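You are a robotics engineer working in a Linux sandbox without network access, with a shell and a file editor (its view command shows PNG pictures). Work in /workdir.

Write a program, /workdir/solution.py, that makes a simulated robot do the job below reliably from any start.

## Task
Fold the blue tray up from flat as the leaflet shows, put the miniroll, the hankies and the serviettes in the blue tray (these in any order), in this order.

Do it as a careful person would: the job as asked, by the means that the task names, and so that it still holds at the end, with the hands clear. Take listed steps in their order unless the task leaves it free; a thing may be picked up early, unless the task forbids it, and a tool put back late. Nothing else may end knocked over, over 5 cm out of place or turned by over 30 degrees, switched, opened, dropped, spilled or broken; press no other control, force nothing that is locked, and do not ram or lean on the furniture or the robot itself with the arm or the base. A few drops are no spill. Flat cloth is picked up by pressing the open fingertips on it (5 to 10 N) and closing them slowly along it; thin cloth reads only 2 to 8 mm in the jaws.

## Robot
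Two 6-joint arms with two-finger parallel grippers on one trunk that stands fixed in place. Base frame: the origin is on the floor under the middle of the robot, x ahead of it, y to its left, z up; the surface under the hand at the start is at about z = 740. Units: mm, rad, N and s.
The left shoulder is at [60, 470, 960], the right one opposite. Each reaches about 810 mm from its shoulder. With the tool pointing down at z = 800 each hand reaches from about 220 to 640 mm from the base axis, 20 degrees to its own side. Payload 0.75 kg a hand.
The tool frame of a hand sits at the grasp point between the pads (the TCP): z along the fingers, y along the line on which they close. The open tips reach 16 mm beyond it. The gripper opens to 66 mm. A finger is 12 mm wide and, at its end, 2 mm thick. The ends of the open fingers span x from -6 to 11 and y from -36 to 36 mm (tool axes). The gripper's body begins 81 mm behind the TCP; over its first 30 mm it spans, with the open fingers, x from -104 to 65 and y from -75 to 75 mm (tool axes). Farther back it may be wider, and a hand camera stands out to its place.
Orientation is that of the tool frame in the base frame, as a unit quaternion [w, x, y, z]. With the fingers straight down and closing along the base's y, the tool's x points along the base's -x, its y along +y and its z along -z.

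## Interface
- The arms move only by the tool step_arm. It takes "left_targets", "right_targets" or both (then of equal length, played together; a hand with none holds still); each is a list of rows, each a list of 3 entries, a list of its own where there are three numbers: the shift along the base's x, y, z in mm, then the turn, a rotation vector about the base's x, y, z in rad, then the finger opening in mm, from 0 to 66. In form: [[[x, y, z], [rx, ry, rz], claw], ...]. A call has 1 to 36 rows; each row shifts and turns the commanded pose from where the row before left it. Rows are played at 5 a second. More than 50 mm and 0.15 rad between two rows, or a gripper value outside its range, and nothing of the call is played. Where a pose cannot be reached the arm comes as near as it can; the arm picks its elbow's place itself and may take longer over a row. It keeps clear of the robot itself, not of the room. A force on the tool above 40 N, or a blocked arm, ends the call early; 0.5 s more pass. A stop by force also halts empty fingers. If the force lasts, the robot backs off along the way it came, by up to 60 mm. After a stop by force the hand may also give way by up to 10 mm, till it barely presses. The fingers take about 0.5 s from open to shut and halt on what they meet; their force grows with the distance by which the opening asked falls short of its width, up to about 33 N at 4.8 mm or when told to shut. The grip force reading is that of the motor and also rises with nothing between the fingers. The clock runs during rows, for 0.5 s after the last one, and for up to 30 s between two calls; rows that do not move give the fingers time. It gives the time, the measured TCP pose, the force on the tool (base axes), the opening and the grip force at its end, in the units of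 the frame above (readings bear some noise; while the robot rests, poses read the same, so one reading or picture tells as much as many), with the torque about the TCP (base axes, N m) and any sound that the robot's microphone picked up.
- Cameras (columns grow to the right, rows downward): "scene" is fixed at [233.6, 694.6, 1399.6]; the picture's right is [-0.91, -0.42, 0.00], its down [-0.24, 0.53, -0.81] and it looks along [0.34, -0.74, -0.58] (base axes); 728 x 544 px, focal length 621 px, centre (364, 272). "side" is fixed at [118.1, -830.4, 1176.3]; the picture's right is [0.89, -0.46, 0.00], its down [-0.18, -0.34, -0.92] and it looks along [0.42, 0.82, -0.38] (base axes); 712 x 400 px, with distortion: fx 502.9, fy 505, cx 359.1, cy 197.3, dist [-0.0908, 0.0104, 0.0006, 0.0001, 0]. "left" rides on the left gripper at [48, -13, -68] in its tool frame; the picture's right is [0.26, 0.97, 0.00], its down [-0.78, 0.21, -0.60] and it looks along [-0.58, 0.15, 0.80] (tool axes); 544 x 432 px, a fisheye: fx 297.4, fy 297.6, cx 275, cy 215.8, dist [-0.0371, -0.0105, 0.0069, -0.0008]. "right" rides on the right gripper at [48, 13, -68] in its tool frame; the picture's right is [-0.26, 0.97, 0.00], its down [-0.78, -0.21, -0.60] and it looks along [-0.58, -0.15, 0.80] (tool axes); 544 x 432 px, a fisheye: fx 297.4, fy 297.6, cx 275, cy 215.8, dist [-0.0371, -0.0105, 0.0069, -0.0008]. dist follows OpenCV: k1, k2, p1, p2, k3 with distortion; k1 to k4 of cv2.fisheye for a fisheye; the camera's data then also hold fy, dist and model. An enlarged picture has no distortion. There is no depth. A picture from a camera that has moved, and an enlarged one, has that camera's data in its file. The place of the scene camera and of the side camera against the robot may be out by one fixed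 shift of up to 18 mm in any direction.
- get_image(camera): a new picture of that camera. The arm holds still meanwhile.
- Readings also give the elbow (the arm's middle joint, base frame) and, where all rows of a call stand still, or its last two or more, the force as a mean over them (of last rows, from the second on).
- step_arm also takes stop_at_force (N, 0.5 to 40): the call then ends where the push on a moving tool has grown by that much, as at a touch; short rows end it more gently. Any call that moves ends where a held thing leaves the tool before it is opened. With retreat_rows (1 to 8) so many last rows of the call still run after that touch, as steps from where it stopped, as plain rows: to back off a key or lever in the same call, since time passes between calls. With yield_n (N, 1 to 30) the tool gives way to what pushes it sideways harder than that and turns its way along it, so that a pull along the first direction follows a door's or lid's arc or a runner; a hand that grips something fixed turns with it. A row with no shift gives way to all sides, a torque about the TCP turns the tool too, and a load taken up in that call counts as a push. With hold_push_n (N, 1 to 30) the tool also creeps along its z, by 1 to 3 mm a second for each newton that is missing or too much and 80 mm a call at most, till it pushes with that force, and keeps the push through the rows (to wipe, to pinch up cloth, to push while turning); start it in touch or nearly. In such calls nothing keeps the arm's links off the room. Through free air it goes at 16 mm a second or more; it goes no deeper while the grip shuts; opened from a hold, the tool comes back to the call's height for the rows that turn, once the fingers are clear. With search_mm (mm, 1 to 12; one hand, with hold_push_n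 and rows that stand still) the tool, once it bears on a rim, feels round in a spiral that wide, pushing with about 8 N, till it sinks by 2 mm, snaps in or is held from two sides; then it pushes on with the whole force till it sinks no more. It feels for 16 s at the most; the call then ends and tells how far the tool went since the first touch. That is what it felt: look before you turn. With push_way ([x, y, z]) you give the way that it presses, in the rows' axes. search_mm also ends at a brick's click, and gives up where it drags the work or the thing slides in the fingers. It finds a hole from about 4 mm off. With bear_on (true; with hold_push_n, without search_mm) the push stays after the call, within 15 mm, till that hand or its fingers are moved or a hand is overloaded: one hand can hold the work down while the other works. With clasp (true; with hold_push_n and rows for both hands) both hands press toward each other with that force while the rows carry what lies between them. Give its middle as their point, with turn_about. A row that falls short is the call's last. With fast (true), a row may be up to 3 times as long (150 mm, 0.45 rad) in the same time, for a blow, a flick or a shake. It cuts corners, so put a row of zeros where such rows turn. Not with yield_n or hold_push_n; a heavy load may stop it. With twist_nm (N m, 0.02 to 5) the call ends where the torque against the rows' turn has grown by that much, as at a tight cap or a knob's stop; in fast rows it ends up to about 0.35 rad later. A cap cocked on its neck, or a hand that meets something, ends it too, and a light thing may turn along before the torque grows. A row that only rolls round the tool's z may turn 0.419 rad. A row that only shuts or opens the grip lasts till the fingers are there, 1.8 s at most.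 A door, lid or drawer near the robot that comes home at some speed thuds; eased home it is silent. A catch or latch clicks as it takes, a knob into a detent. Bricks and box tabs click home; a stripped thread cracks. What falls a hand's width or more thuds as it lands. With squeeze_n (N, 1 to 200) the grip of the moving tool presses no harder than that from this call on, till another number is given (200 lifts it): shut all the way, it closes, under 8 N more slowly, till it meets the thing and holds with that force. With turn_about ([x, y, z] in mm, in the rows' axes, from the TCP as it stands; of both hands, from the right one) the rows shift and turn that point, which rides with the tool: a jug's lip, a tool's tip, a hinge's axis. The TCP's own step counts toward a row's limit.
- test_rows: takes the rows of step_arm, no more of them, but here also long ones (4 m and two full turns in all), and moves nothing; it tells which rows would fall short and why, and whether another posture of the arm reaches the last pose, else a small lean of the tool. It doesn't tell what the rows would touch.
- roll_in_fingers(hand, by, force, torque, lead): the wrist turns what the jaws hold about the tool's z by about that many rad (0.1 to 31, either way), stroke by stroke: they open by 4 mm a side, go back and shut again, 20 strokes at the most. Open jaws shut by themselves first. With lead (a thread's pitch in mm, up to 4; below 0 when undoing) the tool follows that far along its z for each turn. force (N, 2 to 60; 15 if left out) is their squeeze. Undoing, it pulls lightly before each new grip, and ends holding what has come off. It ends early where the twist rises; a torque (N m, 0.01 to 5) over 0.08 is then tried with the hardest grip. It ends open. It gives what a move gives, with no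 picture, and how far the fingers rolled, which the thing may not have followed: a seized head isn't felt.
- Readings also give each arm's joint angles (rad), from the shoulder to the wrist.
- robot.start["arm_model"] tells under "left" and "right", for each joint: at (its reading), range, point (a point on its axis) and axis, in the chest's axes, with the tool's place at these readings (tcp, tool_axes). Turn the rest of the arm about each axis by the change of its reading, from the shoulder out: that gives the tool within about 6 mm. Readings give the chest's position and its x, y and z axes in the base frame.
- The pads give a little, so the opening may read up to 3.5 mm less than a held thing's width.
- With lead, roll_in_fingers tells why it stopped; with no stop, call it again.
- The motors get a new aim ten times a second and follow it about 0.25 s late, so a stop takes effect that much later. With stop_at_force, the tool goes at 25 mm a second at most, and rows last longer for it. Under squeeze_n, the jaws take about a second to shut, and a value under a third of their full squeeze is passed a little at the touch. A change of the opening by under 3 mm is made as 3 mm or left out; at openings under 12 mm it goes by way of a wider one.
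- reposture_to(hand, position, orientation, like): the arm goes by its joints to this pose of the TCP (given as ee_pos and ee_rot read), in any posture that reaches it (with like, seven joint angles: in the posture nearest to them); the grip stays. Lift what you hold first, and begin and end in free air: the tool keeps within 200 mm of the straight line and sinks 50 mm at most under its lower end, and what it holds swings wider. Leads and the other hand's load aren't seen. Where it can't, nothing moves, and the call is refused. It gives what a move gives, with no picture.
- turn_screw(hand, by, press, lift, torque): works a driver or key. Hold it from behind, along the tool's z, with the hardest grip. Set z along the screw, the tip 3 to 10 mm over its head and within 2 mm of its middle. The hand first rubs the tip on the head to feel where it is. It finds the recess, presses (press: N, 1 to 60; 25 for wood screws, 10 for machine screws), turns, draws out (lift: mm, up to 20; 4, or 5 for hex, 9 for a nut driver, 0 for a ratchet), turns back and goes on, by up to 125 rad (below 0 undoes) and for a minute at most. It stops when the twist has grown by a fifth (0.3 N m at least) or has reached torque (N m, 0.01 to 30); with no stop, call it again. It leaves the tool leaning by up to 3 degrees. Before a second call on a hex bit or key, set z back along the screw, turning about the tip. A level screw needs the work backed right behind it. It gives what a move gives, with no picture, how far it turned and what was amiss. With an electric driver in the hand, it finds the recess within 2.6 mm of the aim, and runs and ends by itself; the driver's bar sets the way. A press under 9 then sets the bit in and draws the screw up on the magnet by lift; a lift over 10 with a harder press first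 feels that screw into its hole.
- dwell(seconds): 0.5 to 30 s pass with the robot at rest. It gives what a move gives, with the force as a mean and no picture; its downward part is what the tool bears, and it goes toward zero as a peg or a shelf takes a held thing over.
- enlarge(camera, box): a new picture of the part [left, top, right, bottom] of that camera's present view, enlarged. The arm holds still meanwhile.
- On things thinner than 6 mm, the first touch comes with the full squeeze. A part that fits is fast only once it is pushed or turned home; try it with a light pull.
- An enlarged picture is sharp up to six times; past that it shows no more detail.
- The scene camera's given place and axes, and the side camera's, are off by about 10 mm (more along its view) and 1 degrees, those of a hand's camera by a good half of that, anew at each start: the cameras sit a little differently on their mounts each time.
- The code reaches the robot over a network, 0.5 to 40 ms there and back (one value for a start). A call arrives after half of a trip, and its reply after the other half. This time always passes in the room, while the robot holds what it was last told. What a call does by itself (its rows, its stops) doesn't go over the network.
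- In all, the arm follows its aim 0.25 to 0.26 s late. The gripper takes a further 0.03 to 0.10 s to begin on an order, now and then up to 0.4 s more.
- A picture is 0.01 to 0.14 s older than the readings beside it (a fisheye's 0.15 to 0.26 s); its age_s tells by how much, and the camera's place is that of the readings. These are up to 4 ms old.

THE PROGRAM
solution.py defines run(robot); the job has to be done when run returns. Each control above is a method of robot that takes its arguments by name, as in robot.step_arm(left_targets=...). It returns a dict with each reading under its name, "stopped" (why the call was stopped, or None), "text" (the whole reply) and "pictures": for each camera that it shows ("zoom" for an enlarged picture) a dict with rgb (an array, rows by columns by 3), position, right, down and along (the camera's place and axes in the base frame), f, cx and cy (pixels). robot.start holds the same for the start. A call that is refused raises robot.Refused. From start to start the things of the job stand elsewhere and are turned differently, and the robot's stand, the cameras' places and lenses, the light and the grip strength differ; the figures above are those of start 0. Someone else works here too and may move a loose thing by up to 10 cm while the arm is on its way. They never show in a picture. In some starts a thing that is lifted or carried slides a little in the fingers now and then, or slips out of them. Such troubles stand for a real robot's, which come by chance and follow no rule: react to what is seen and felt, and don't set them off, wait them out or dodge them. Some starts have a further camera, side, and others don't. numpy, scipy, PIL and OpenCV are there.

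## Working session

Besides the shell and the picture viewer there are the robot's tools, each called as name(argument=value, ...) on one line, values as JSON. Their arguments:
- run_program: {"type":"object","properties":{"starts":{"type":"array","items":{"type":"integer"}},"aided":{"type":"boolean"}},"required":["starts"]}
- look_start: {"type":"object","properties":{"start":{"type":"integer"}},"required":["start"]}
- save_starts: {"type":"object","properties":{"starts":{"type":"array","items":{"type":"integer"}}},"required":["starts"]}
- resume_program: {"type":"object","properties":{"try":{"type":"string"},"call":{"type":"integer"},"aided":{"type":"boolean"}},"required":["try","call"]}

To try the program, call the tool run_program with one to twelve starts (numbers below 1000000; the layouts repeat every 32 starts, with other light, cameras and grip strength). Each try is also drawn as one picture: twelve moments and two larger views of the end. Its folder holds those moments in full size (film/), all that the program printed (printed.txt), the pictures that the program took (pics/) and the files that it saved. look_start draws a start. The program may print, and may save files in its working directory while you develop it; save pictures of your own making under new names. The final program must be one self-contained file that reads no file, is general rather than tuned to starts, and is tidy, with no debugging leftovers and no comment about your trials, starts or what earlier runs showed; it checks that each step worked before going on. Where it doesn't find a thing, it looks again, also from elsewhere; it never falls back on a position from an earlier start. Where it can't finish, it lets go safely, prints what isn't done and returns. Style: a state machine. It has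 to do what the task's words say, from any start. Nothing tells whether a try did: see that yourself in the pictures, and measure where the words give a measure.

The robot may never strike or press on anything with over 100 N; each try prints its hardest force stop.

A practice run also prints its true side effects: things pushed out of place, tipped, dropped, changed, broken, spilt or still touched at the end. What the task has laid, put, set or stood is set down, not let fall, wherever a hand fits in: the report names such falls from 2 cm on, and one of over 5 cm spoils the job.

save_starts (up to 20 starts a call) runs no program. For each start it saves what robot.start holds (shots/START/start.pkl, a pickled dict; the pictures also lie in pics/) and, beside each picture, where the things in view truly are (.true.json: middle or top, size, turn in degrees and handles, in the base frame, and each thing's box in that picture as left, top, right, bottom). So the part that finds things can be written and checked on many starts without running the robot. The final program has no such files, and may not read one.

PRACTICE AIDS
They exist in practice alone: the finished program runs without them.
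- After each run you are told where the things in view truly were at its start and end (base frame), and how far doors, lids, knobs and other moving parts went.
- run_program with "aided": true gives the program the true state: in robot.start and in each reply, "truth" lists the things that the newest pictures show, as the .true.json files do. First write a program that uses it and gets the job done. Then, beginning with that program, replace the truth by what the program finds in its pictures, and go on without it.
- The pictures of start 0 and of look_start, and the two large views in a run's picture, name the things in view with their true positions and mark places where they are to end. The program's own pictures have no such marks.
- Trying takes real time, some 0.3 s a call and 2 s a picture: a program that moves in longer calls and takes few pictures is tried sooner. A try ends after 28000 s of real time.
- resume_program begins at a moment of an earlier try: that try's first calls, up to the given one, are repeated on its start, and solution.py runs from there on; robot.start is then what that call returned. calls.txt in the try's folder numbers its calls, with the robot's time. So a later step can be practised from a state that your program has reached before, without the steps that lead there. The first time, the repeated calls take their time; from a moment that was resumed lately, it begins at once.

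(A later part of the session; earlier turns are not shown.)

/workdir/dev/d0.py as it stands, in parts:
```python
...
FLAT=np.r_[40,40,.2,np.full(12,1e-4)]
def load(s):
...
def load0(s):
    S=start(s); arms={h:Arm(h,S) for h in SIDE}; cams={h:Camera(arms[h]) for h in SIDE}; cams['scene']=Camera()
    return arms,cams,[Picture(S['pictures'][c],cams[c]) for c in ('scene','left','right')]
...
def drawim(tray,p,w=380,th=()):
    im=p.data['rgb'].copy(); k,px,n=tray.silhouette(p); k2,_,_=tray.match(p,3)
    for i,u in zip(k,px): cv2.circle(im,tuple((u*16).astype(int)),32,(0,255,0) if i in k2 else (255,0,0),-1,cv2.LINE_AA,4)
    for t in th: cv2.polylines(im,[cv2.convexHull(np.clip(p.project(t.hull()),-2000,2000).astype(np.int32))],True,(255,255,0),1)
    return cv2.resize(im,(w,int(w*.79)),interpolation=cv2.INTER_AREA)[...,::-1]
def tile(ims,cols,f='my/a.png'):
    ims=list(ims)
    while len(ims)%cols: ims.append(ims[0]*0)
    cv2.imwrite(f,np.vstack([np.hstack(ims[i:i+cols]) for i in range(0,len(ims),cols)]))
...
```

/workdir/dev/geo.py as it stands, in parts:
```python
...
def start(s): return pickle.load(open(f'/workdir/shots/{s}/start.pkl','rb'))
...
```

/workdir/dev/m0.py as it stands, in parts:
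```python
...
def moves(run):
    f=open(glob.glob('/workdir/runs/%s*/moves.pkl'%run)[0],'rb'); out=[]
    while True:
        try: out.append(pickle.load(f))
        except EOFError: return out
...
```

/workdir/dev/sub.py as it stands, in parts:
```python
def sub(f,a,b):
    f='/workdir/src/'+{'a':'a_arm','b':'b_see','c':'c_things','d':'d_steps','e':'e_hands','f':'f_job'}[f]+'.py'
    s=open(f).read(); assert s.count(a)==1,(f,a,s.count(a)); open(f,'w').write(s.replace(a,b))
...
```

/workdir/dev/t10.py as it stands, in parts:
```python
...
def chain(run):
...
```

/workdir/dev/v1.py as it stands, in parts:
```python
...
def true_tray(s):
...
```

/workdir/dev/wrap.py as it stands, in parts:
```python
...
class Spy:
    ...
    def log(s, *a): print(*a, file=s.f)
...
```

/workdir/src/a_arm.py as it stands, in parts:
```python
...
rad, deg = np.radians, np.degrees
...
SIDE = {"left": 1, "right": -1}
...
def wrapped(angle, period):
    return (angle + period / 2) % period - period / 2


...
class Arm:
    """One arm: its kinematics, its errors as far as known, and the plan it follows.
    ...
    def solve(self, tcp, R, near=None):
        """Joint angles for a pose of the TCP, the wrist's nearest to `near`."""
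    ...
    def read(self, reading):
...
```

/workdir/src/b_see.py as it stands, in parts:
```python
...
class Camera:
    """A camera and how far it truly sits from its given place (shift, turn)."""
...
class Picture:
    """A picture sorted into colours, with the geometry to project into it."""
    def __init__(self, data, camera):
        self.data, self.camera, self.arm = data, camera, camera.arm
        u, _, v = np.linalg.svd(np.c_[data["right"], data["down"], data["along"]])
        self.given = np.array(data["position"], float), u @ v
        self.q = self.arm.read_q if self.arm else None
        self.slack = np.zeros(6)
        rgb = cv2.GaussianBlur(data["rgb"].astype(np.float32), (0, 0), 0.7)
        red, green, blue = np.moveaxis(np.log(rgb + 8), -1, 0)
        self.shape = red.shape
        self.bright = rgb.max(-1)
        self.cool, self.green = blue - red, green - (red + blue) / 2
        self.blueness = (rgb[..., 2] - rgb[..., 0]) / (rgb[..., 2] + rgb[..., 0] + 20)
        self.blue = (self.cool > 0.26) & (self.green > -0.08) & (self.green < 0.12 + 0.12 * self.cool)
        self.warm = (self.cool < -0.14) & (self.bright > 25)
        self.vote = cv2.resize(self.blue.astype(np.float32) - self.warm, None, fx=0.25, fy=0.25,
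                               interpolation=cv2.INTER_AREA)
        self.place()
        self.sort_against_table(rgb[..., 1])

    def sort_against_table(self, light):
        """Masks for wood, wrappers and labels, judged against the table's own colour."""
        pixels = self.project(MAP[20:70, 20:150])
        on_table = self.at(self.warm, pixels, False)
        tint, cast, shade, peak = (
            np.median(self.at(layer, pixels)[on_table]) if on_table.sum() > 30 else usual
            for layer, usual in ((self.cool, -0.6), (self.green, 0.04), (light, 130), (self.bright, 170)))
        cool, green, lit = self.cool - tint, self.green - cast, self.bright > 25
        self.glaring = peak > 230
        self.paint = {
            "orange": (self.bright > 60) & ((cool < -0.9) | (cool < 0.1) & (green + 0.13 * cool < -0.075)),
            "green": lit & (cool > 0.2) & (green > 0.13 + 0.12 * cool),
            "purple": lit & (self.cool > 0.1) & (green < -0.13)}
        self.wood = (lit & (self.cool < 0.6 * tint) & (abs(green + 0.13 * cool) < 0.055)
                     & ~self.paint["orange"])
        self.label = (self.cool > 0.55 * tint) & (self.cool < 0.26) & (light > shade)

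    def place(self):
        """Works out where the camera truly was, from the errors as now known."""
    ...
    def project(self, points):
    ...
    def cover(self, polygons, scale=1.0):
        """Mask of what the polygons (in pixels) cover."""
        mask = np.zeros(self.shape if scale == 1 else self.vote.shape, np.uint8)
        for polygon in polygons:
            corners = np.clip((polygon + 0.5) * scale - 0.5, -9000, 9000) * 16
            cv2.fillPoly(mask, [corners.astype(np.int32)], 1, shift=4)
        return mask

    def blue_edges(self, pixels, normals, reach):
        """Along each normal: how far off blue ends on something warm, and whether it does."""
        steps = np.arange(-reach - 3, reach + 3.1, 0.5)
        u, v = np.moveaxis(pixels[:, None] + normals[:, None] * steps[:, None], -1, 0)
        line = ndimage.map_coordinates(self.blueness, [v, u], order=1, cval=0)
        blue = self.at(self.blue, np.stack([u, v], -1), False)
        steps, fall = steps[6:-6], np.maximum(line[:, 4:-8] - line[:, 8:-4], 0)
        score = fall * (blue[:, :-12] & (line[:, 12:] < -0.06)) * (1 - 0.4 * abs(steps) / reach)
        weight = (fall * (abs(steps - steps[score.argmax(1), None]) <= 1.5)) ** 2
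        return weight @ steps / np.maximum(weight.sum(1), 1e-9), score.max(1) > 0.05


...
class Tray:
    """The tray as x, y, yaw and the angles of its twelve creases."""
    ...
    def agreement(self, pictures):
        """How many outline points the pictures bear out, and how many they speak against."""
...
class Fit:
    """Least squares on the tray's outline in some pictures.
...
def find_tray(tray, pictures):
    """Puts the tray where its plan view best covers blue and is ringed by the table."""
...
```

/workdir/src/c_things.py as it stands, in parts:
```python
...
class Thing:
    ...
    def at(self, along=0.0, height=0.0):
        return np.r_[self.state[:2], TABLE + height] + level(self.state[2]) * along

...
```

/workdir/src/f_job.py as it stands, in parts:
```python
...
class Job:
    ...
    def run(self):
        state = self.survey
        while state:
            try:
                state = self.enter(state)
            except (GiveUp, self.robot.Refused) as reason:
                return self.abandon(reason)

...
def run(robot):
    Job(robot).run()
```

```bash
cd /workdir; cat dev/d0.py dev/t10.py dev/t8.py dev/mont.py
```

```text
import pickle,sys,time,glob,json
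sys.path.insert(0,'dev'); from geo import start,truth; from v1 import true_tray
exec(''.join(open(f).read() for f in sorted(glob.glob('src/*.py'))))
np.set_printoptions(precision=1,suppress=True,linewidth=220,floatmode='fixed',sign=' ')
FLAT=np.r_[40,40,.2,np.full(12,1e-4)]
def load(s):
    log,pics,T=pickle.load(open(f'runs/047_start{s}/cal.pkl','rb')); S=start(s)
    arms={h:Arm(h,S) for h in SIDE}; cams={h:Camera(arms[h]) for h in SIDE}; cams['scene']=Camera(); P=[]
    A=lambda c:(lambda u,_,v:u@v)(*np.linalg.svd(np.c_[c['right'],c['down'],c['along']]))
    for h,c,_ in pics:
        if h in arms:
            a=arms[h]; p0,R0=Arm(h,S).read_pose; m=R0.T@(S['pictures'][h]['position']-p0); M=R0.T@A(S['pictures'][h]); R=A(c)@M.T
            a.read_q=a.solve(c['position']-R@m,R)
        P.append(Picture(c,cams[h]))
    return arms,cams,P
def load0(s):
    S=start(s); arms={h:Arm(h,S) for h in SIDE}; cams={h:Camera(arms[h]) for h in SIDE}; cams['scene']=Camera()
    return arms,cams,[Picture(S['pictures'][c],cams[c]) for c in ('scene','left','right')]
def things(): return [Thing('hankies','green',(105,50,26)),Thing('serviettes','orange',(100,52,36)),Thing('miniroll','purple',(52,52,98),True)]
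def paintim(p,w=375):
    im=p.data['rgb'].copy(); m=im//3; m[p.wood]=(110,80,30); m[p.blue]=(0,0,200)
    for n,c in (('orange',(255,120,0)),('green',(0,255,0)),('purple',(255,0,255))): m[p.paint[n]]=c
    return np.vstack([cv2.resize(x,(w,int(w*.78)),interpolation=cv2.INTER_AREA) for x in (im,m)])[...,::-1]
def drawim(tray,p,w=380,th=()):
    im=p.data['rgb'].copy(); k,px,n=tray.silhouette(p); k2,_,_=tray.match(p,3)
    for i,u in zip(k,px): cv2.circle(im,tuple((u*16).astype(int)),32,(0,255,0) if i in k2 else (255,0,0),-1,cv2.LINE_AA,4)
    for t in th: cv2.polylines(im,[cv2.convexHull(np.clip(p.project(t.hull()),-2000,2000).astype(np.int32))],True,(255,255,0),1)
    return cv2.resize(im,(w,int(w*.79)),interpolation=cv2.INTER_AREA)[...,::-1]
def tile(ims,cols,f='my/a.png'):
    ims=list(ims)
    while len(ims)%cols: ims.append(ims[0]*0)
    cv2.imwrite(f,np.vstack([np.hstack(ims[i:i+cols]) for i in range(0,len(ims),cols)]))
import types
_m=types.ModuleType('solmod'); _m.__dict__.update(globals()); sys.modules['solmod']=_m
NAMES = {('wall', -1): 'front wall', ('wall', 1): 'back wall'}
for _sy, _s in ((1, 'left'), (-1, 'right')):
    NAMES |= {('ear', -1, _sy): _s + ' front ear', ('ear', 1, _sy): _s + ' back ear', ('outer', _sy): _s + ' outer wall', ('top', _sy): _s + ' wall top', ('inner', _sy): _s + ' inner wall'}
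def looked(run,n=None):
    f=glob.glob(f'runs/{run}*/look_{n:03d}.pkl')[0] if n is not None else run
    before,a,k,after,T,P,th=pickle.load(open(f,'rb')); pics=[]
    for d,c,q in P:
        if c.arm: c.arm.read_q=q
        pics.append(Picture(d,c))
    tr=Tray(); tr.state=after.copy(); tt=Tray(); t=T.get('blue tray')
    if t:
        tt.state[:3]=*t['centre'][:2],rad(wrapped(t['yaw']+90,180))
        for h,nm in NAMES.items(): tt[h]=T.get('blue tray '+nm,{}).get('now',0)
    return types.SimpleNamespace(before=before,a=a,k=k,tray=tr,true=tt,T=T,pics=pics,th=th)
exec(open('dev/d0.py').read())
def chain(run):
    job=Job.__new__(Job); job.tray=Tray(); last=None; E=[]
    for f in sorted(glob.glob(f'runs/{run}*/look_*.pkl')):
        L=looked(f)
        if last is None: job.tray.state[:]=L.before
        elif abs(L.before[:3]-last[:3]).max()>1e-6: job.tray.state[:3]=L.before[:3]
        last=L.tray.state
        outcomes=L.a[0] if L.a else ({},); loose=L.a[1] if len(L.a)>1 else L.k.get('loose',0)
        if 'FIX' in globals(): outcomes=FIX(outcomes)
        ok=job.locate(L.pics,outcomes,loose); s=job.tray.state; t=L.true.state.copy()
        if 'blue tray inside' in L.T:
            d=np.array(L.T['blue tray inside'].get('top',L.T['blue tray inside'].get('centre')))[:2]-t[:2]
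            if d[0]<0: t[3:]=[L.true.state[3+HINGES.index((h[0],*[-x for x in h[1:]]))] for h in HINGES]
        e=np.r_[s[:2]-t[:2],wrapped(deg(s[2]-t[2]),180)]; E.append(e)
        if V: print(f[-7:-4],ok,e,np.round(deg(s[3:]-t[3:])).astype(int),[tuple(map(int,job.tray.agreement([p]))) for p in L.pics])
    E=np.array(E); print(run,'mean',E.mean(0),'sd',E.std(0),'max',abs(E-np.median(E[:5],0)).max(0))
V=len(sys.argv)>2
if __name__=='__main__':
    for r in sys.argv[1].split(','): chain(r)
exec(open('dev/d0.py').read())
L=looked(sys.argv[1],int(sys.argv[2])); print(deg(L.tray.state[3:]),deg(L.true.state[3:]),L.a,sep='\n')
Fit(L.tray,L.tray.state.copy(),np.full(15,1e-4),L.pics).run((6,3))
tile([drawim(L.tray,p,620) for p in L.pics],3)
import sys,glob,os
from PIL import Image,ImageDraw
# mont.py run [cols] [width] [pattern/indices]
run=sys.argv[1]
if run=='last': run=sorted(glob.glob('/workdir/runs/*'))[-1]
elif not os.path.isdir(run): run=sorted(glob.glob('/workdir/runs/%s*'%run))[-1]
cols=int(sys.argv[2]) if len(sys.argv)>2 else 3
w=int(sys.argv[3]) if len(sys.argv)>3 else 480
fs=[f for f in sorted(glob.glob(run+'/pics/*.png')) if '/000_' not in f]
if len(sys.argv)>4:
    a=sys.argv[4]
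    if a=='film': fs=sorted(glob.glob(run+'/film/*.png'))
    elif ':' in a: fs=eval('fs[%s]'%a)
    elif a[0].isdigit() or a[0]=='-': fs=[fs[int(i)] for i in a.split(',')]
    else: fs=[f for f in fs if a in os.path.basename(f)]
    if len(sys.argv)>5: fs=eval('fs[%s]'%sys.argv[5])
ims=[Image.open(f).convert('RGB') for f in fs]
h=max(int(w*i.size[1]/i.size[0]) for i in ims)
M=Image.new('RGB',(cols*w,h*((len(ims)+cols-1)//cols)))
for k,(f,i) in enumerate(zip(fs,ims)):
    i=i.resize((w,int(w*i.size[1]/i.size[0])),Image.LANCZOS); ImageDraw.Draw(i).text((3,3),os.path.basename(f)[:-4],fill=(255,255,0))
    M.paste(i,((k%cols)*w,(k//cols)*h))
M.save('/workdir/my/m.png'); print(run,len(ims),M.size)
```

```bash
cd /workdir; python3 dev/t8.py 055_start66 256; cp my/a.png my/b.png; python3 - <<'E'
import cv2,numpy as np
ims=[cv2.imread(f'runs/055_start51/pics/{n}.png') for n in ('000_scene','002_scene','003_left','004_right','006_left','007_right')]
ims=[cv2.resize(i,(560,430)) for i in ims]
cv2.imwrite('my/a.png',np.vstack([np.hstack(ims[:3]),np.hstack(ims[3:])]))
E
```

```text
[89.9 89.9 -0.6 87.6 87.6 89.6  1.7 -0.7 13.2  1.7 -0.9 12.4]
[ 88.5  92.7  92.0  87.6  91.4  90.0   0.0   0.3  14.7   0.0   0.2  13.6]
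([{('ear', -1, 1): 90}, {('ear', -1, 1): -16.118145435719967}, {('ear', -1, 1): 40}], 0)
```

View /workdir/my/b.png

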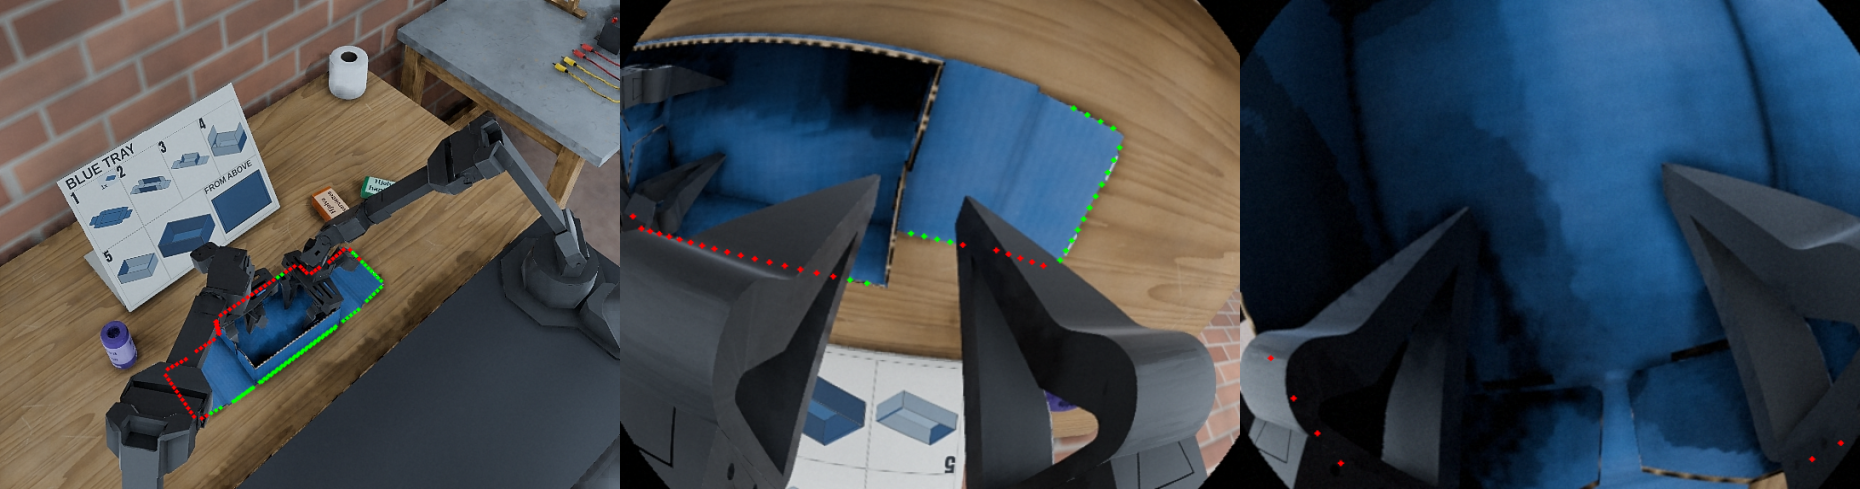

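View /workdir/my/a.png

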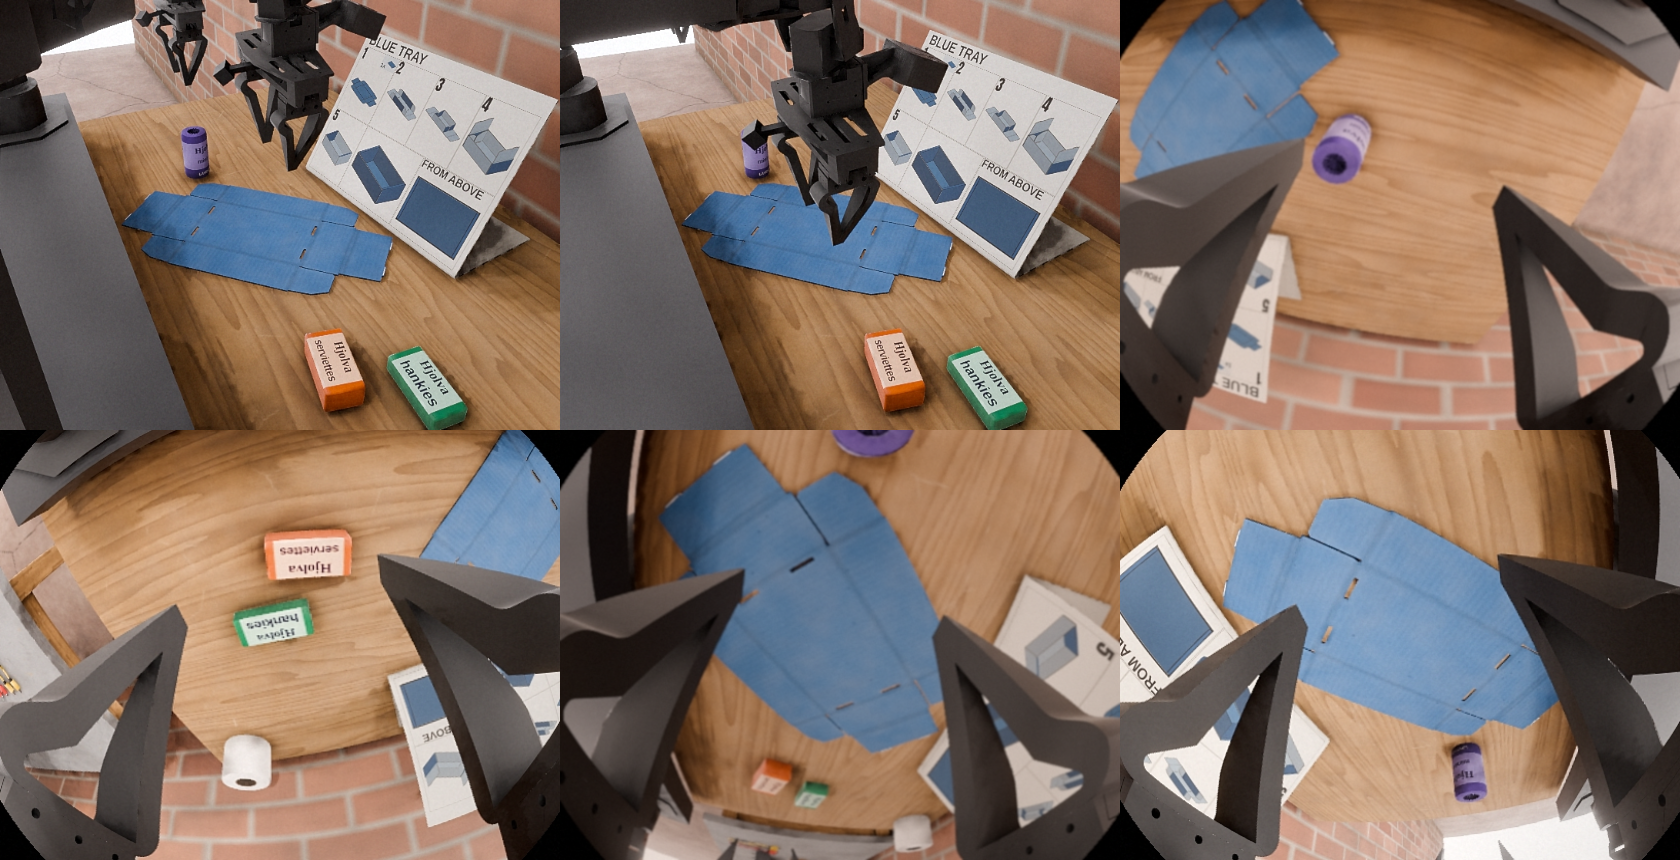

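```bash
cd /workdir; cat runs/055_start51/pics/006_left.json | head -c 700; echo; cat > dev/t11.py <<'E'
exec(open('dev/d0.py').read())
from PIL import Image
def survey_pics(run,upto=25,s=None):
    d=glob.glob(f'runs/{run}*')[0]; s=int(d.split('start')[-1])%32; S=start(s)
    arms={h:Arm(h,S) for h in SIDE}; cams={h:Camera(arms[h]) for h in SIDE}; cams['scene']=Camera(); P=[]
    A=lambda c:(lambda u,_,v:u@v)(*np.linalg.svd(np.c_[c['right'],c['down'],c['along']]))
    mv={}; f=open(d+'/moves.pkl','rb')
    try:
        while 1: n,k,r,_=pickle.load(f); mv[n]=r
    except EOFError: pass
    return d,arms,cams,mv
if __name__=='__main__':
    for f in ('000_scene','003_left','004_right','006_left','007_right'):
        rgb=np.array(Image.open(f'runs/055_start51/pics/{f}.png').convert('RGB')).astype(np.float32); rgb=cv2.GaussianBlur(rgb,(0,0),.7)
        r,g,b=np.moveaxis(np.log(rgb+8),-1,0); cool=b-r; br=rgb.max(-1)
        m=np.zeros(rgb.shape,np.uint8); m[(cool<-.14)&(br>25)]=(0,255,255); m[(cool<-.4)&(br>25)]=(30,80,130); m[cool>.26]=(255,0,0)
        yield_=cv2.resize(m,(380,300)); globals().setdefault('I',[]).append(yield_)
    tile(I,5)
E
python3 dev/t11.py
```

```text
{"position": [376.9, 242.4, 1023.2], "right": [0.9596, 0.2812, -0.0099], "down": [0.2363, -0.7864, 0.5708], "along": [0.1528, -0.55, -0.8211], "f": 297.4, "cx": 275.0, "cy": 215.8, "fy": 297.6, "dist": [-0.0371, -0.0105, 0.0069, -0.0008], "model": "fisheye", "age_s": 0.18}
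```

View /workdir/my/a.png

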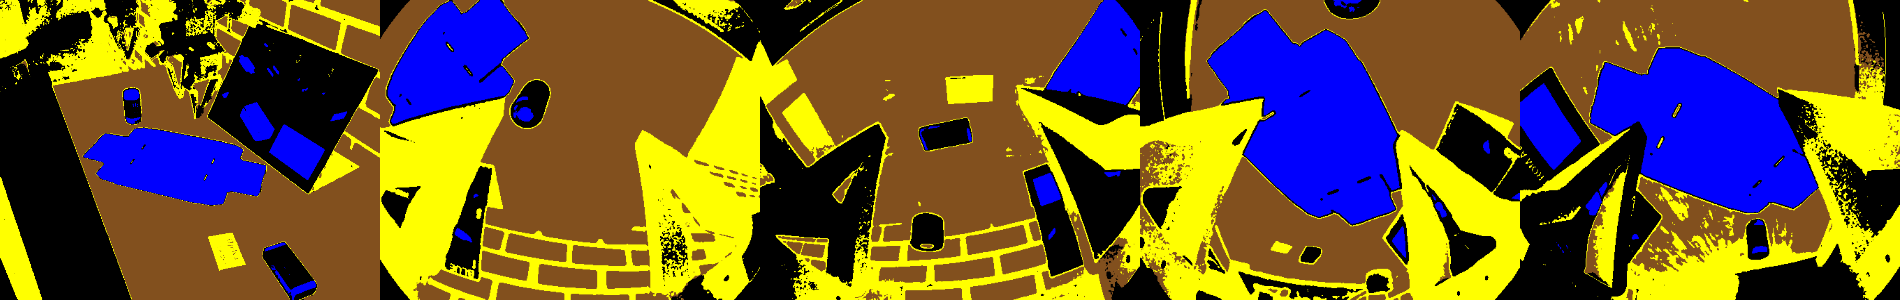

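```bash
cd /workdir; cat > dev/t12.py <<'E'
exec(open('dev/d0.py').read())
def finger_mask(p,w):
    tcp,R=p.arm.chain(p.q+p.arm.offset)[:2]
    polys=[]
    for side in (-1,1):
        pts=np.array([(x*min(6+0.3*up,27),side*(w/2+y*(2+min(0.27*up,25))),16-up) for up in range(0,81,10) for x in (-1,0,1) for y in (0,1)])
        polys.append(cv2.convexHull(p.project(tcp+pts@R.T).astype(np.float32))[:,0])
    return p.cover(polys)
ims=[]
for s in (0,3,9,19):
    a,c,P=load0(s)
    for p in P[1:]:
        im=p.data['rgb'].copy(); m=finger_mask(p,66); cs,_=cv2.findContours(m,0,1); cv2.drawContours(im,cs,-1,(0,255,0),1); ims.append(cv2.resize(im,(450,357))[...,::-1])
tile(ims,4)
E
python3 dev/t12.py
```

```text
(no output)
```

View /workdir/my/a.png

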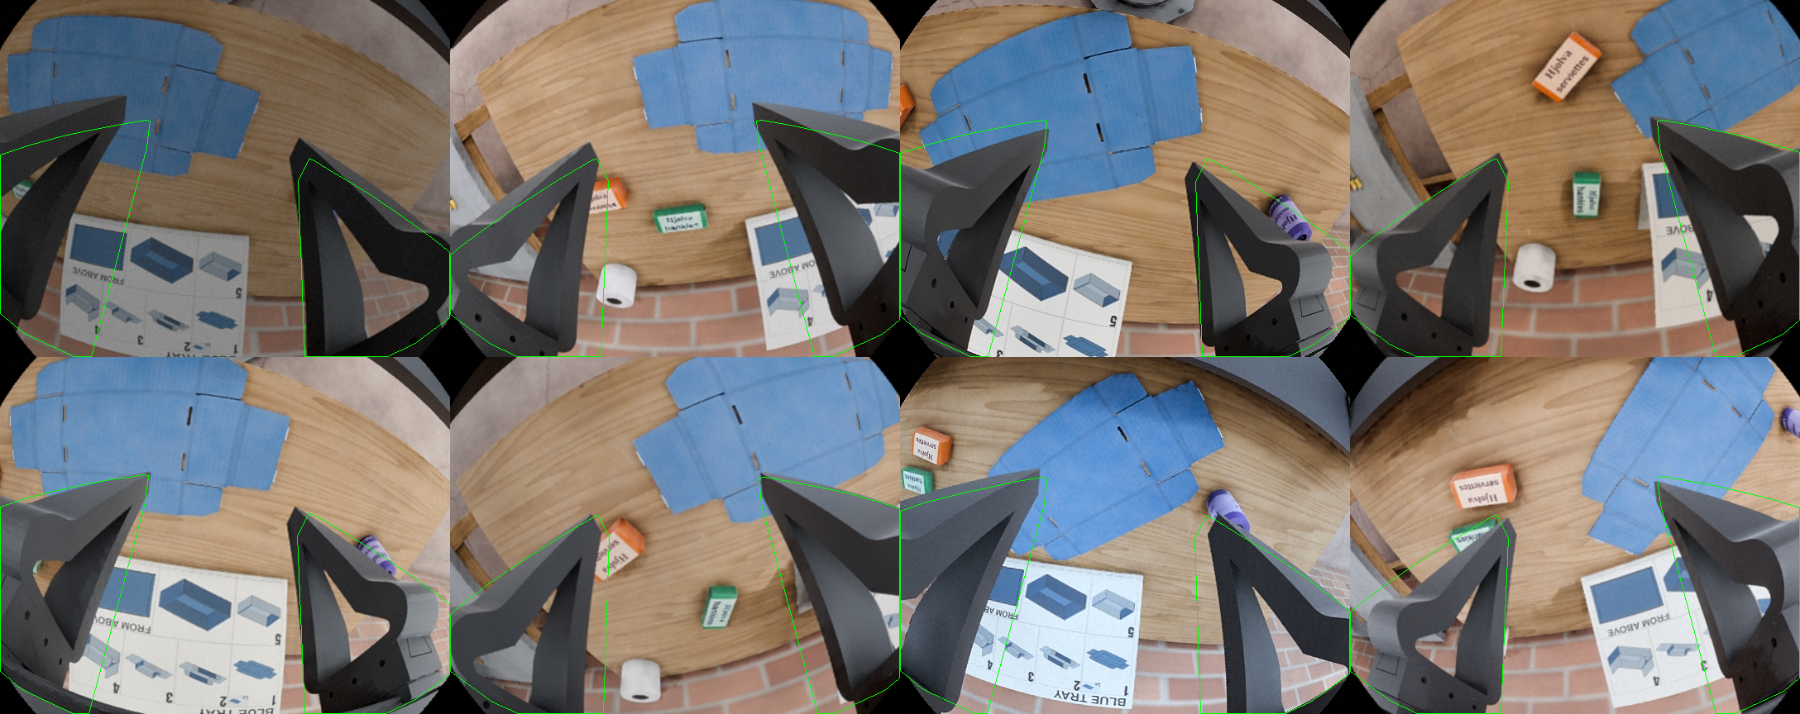

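```bash
cd /workdir; cat > dev/t11.py <<'E'
exec(open('dev/d0.py').read())
from PIL import Image
import os
def survey_pics(run,upto=25):
    d=glob.glob(f'runs/{run}*')[0]; s=int(d.split('start')[-1])%32; S=start(s)
    arms={h:Arm(h,S) for h in SIDE}; cams={h:Camera(arms[h]) for h in SIDE}; cams['scene']=Camera(); P=[]
    A=lambda c:(lambda u,_,v:u@v)(*np.linalg.svd(np.c_[c['right'],c['down'],c['along']]))
    M={}
    for f in sorted(glob.glob(d+'/pics/*.png'),key=lambda f:(os.path.basename(f)[:3],'scene' not in f)):
        n,h=os.path.basename(f)[:-4].split('_')
        if h=='side' or len(P)>=20: continue
        c=json.load(open(f[:-3]+'json')); c['rgb']=np.array(Image.open(f).convert('RGB'))
        if h in arms:
            a=arms[h]; p0,R0=Arm(h,S).read_pose; m=R0.T@(S['pictures'][h]['position']-p0); M=R0.T@A(S['pictures'][h]); R=A(c)@M.T
            a.read_q=a.solve(c['position']-R@m,R)
        P.append(Picture(c,cams[h]))
    return arms,cams,P,s
def calib(arms,cams,P,s,show=False):
    tray=Tray(); find_tray(tray,P[:6])
    fit=lambda pics,reaches:Fit(tray,tray.state.copy(),FLAT,pics,calibrating=True).run(reaches)
    fit(P[:6],(40,30,20,12,6)); fit(P,(20,12,6,3,3)); t=true_tray(s)
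    print(s,len(P),'err',np.r_[tray.state[:2]-t[:2],wrapped(deg(tray.state[2]-t[2]),180)],'agree',tuple(map(int,tray.agreement(P))),*[deg(a.offset) for a in arms.values()])
    if show: tile([drawim(tray,p) for p in P],5)
    return tray
if __name__=='__main__':
    for r in sys.argv[1].split(','):
        calib(*(survey_pics(r) if '_' in r else (*load(int(r)),int(r))),show=len(sys.argv)>2)
E
grep -n "def true_tray" -A8 dev/v1.py; python3 dev/t11.py 055_start51,055_start66,054_start34,054_start38,6,13,22,30,11
```

```text
15:def true_tray(s):
16-    T=truth(s); t=T['blue tray']; a=rad((t['yaw']+180)%180-90); A=[];B=[]
17-    L={'front wall':(-98.5,0),'back wall':(98.5,0),'left inner wall':(0,209),'right inner wall':(0,-209),'left outer wall':(0,140),'right outer wall':(0,-140),'left wall top':(0,174.7),'right wall top':(0,-174.7)}
18-    c=np.array(t['centre'][:2]); D=[np.array(T['blue tray '+n]['centre'][:2]) for n in L if 'blue tray '+n in T]; Q=[L[n] for n in L if 'blue tray '+n in T]
19-    D.append(c); Q.append((0,0)); D=np.array(D); Q=np.array(Q,float)
20-    best=None
21-    for sg in (1,-1):
22-        r=least_squares(lambda x:((sg*Q@Rz(x[2])[:2,:2].T+x[:2])-D).ravel(),[*c,a])
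23-        if best is None or r.cost<best.cost: best=rTraceback (most recent call last):
  File "/workdir/dev/t11.py", line 27, in <module>
    calib(*(survey_pics(r) if '_' in r else (*load(int(r)),int(r))),show=len(sys.argv)>2)
    ~~~~~^^^^^^^^^^^^^^^^^^^^^^^^^^^^^^^^^^^^^^^^^^^^^^^^^^^^^^^^^^^^^^^^^^^^^^^^^^^^^^^^
  File "/workdir/dev/t11.py", line 22, in calib
    print(s,len(P),'err',np.r_[tray.state[:2]-t[:2],wrapped(deg(tray.state[2]-t[2]),180)],'agree',tuple(map(int,tray.agreement(P))),*[deg(a.offset) for a in arms.values()])
                               ~~~~~~~~~~~~~~^~~~~~
ValueError: setting an array element with a sequence. The requested array has an inhomogeneous shape after 1 dimensions. The detected shape was (2,) + inhomogeneous part.
```

```bash
cd /workdir; sed -n 23,30p dev/v1.py; sed -i 's/t=true_tray(s)$/t=np.hstack(true_tray(s)[:2])/' dev/t11.py; python3 dev/t11.py 055_start51,055_start66,054_start34,054_start38,6,13,22,30,11
```

```text
        if best is None or r.cost<best.cost: best=r
    return np.array([*best.x[:2],740.]),(best.x[2]+np.pi/2)%np.pi-np.pi/2
def search(B,uv,n,rng):
    d=np.arange(-rng-4,rng+4.1,.5); V=sample(B,uv[:,None]+n[:,None]*d[:,None])
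    ins,out=V[:,:-12],V[:,12:]; g=V[:,4:-8]-V[:,8:-4]; dd=d[6:-6]
    sc=np.where((ins>.1)&(out<-.06),g,0); sc=np.nan_to_num(sc)*(1-.4*abs(dd)/rng)
    k=sc.argmax(1); i=np.arange(len(k)); ok=sc[i,k]>.05
    w=np.nan_to_num(g)*(abs(dd-dd[k][:,None])<=1.5); w=np.maximum(w,0)**2
19 20 err [  8.8  -0.5 -53.2] agree (1158, 210) [-0.3  0.2 -0.7  0.6 -1.6 -1.5] [ 0.6 -0.3  0.4 -1.1 -3.4  2.5]
2 20 err [ 3.1 -1.0 57.4] agree (1018, 27) [-1.3  0.3 -0.9  2.9  1.7  0.6] [ 1.2  0.1 -0.1 -2.9 -1.6  0.7]
2 20 err [ 2.1 -2.3 57.4] agree (1052, 3) [-1.3  0.2 -0.8  3.1  1.6  0.2] [ 1.1 -0.1  0.2 -3.0 -1.6  0.8]
6 20 err [  4.0   0.4  81.4] agree (1180, 6) [ 0.0  0.1 -0.5 -0.2  0.2  5.0] [ 0.6  0.1 -0.1 -1.1 -1.7 -0.9]
6 19 err [  4.4   1.2  81.4] agree (945, 1) [-0.2  0.2 -0.7 -0.4  0.5  4.8] [ 0.5  0.2 -0.2 -1.0 -1.7 -0.8]
13 19 err [  2.6   1.5  77.7] agree (1110, 33) [-0.1  0.1 -0.4 -0.2  0.3 -2.7] [-0.3  0.0 -0.3  1.1 -0.6  1.9]
22 19 err [-0.1 -0.9 65.8] agree (1045, 51) [-0.3  0.0 -0.3  0.5  0.6 -1.6] [-0.2  0.0 -0.3 -0.2  1.3  1.0]
30 19 err [ -1.6   2.8 -75.7] agree (963, 0) [ 1.2  0.6 -0.8 -3.9  1.3  0.9] [ 0.6  0.3 -0.4 -0.3  0.0 -4.6]
11 19 err [ 5.8 -0.2 87.8] agree (1116, 7) [ 0.0 -0.1 -0.1  0.5 -1.7 -5.1] [-0.2  0.1 -0.3  0.3 -1.0  0.6]
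```

```bash
cd /workdir; cat dev/sub.py; sed -i 's/np.hstack(true_tray(s)\[:2\])/np.r_[true_tray(s)[0][:2],true_tray(s)[1]]/' dev/t11.py; python3 - <<'E'
exec(open('dev/sub.py').read())
sub('b','''        self.warm = (self.cool < -0.14) & (self.bright > 25)
        self.vote = cv2.resize(self.blue.astype(np.float32) - self.warm, None, fx=0.25, fy=0.25,
                               interpolation=cv2.INTER_AREA)
        self.place()
        self.sort_against_table(rgb[..., 1])
''','''        self.warm = (self.cool < -0.14) & (self.bright > 25)
        self.place()
        self.sort_against_table(rgb[..., 1])
        self.vote = cv2.resize(self.blue.astype(np.float32) - self.warm, None, fx=0.25, fy=0.25,
                               interpolation=cv2.INTER_AREA)
''')
sub('b','''        self.glaring = peak > 230
''','''        self.glaring = peak > 230
        self.warm &= (self.cool < 0.65 * tint) | (self.bright > 0.7 * peak)
''')
sub('b','''        blue = self.at(self.blue, np.stack([u, v], -1), False)
''','''        blue, warm = (self.at(layer, np.stack([u, v], -1), False) for layer in (self.blue, self.warm))
''')
sub('b','(blue[:, :-12] & (line[:, 12:] < -0.06))','(blue[:, :-12] & warm[:, 12:])')
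E
python3 dev/t11.py 055_start51,055_start66,054_start34,054_start38,6,13,22,30,11;  python3 dev/t11.py 055_start51 v
```

```text
def sub(f,a,b):
    f='/workdir/src/'+{'a':'a_arm','b':'b_see','c':'c_things','d':'d_steps','e':'e_hands','f':'f_job'}[f]+'.py'
    s=open(f).read(); assert s.count(a)==1,(f,a,s.count(a)); open(f,'w').write(s.replace(a,b))
def between(f,a,b,new):
    f='/workdir/src/'+{'a':'a_arm','b':'b_see','c':'c_things','d':'d_steps','e':'e_hands','f':'f_job'}[f]+'.py'
    s=open(f).read(); assert s.count(a)==1,(a,s.count(a)); i=s.index(a); j=s.index(b,i); open(f,'w').write(s[:i]+new+s[j:])
19 20 err [ 8.7 -0.6  0.3] agree (1149, 19) [-0.2  0.2 -0.6  0.6 -1.6 -1.4] [ 0.6 -0.3  0.3 -1.1 -3.4  2.5]
2 20 err [ 2.6 -1.1  0.5] agree (1013, 27) [-1.3  0.3 -0.9  2.9  1.7  0.6] [ 1.2  0.1  0.0 -2.8 -1.6  0.8]
2 20 err [ 1.4 -1.8  0.5] agree (1040, 0) [-1.3  0.2 -0.8  3.1  1.6  0.3] [ 1.1 -0.1  0.3 -2.8 -1.6  0.8]
6 20 err [ 3.8  0.5  0.4] agree (1174, 1) [-0.0  0.1 -0.5 -0.2  0.2  5.0] [ 0.6  0.1 -0.1 -1.0 -1.7 -0.9]
6 19 err [ 4.4  1.2  0.3] agree (935, 0) [-0.2  0.1 -0.6 -0.3  0.4  4.7] [ 0.5  0.1 -0.2 -0.9 -1.7 -0.9]
13 19 err [ 2.7  1.6  0.3] agree (1100, 1) [-0.1  0.1 -0.4 -0.2  0.3 -2.7] [-0.3  0.0 -0.3  1.1 -0.6  1.9]
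22 19 err [-0.6 -1.0 -0.3] agree (1034, 11) [-0.3  0.0 -0.3  0.5  0.6 -1.7] [-0.3  0.0 -0.3 -0.0  1.3  0.9]
30 19 err [-0.5  2.2  0.3] agree (963, 0) [ 1.2  0.5 -0.9 -4.0  1.4  0.7] [ 0.5  0.3 -0.4 -0.3  0.0 -4.6]
11 19 err [ 6.0 -0.2 -0.0] agree (1115, 1) [ 0.0 -0.1 -0.1  0.5 -1.7 -5.1] [-0.2  0.1 -0.3  0.3 -1.0  0.5]
19 20 err [ 8.7 -0.6  0.3] agree (1149, 19) [-0.2  0.2 -0.6  0.6 -1.6 -1.4] [ 0.6 -0.3  0.3 -1.1 -3.4  2.5]
```

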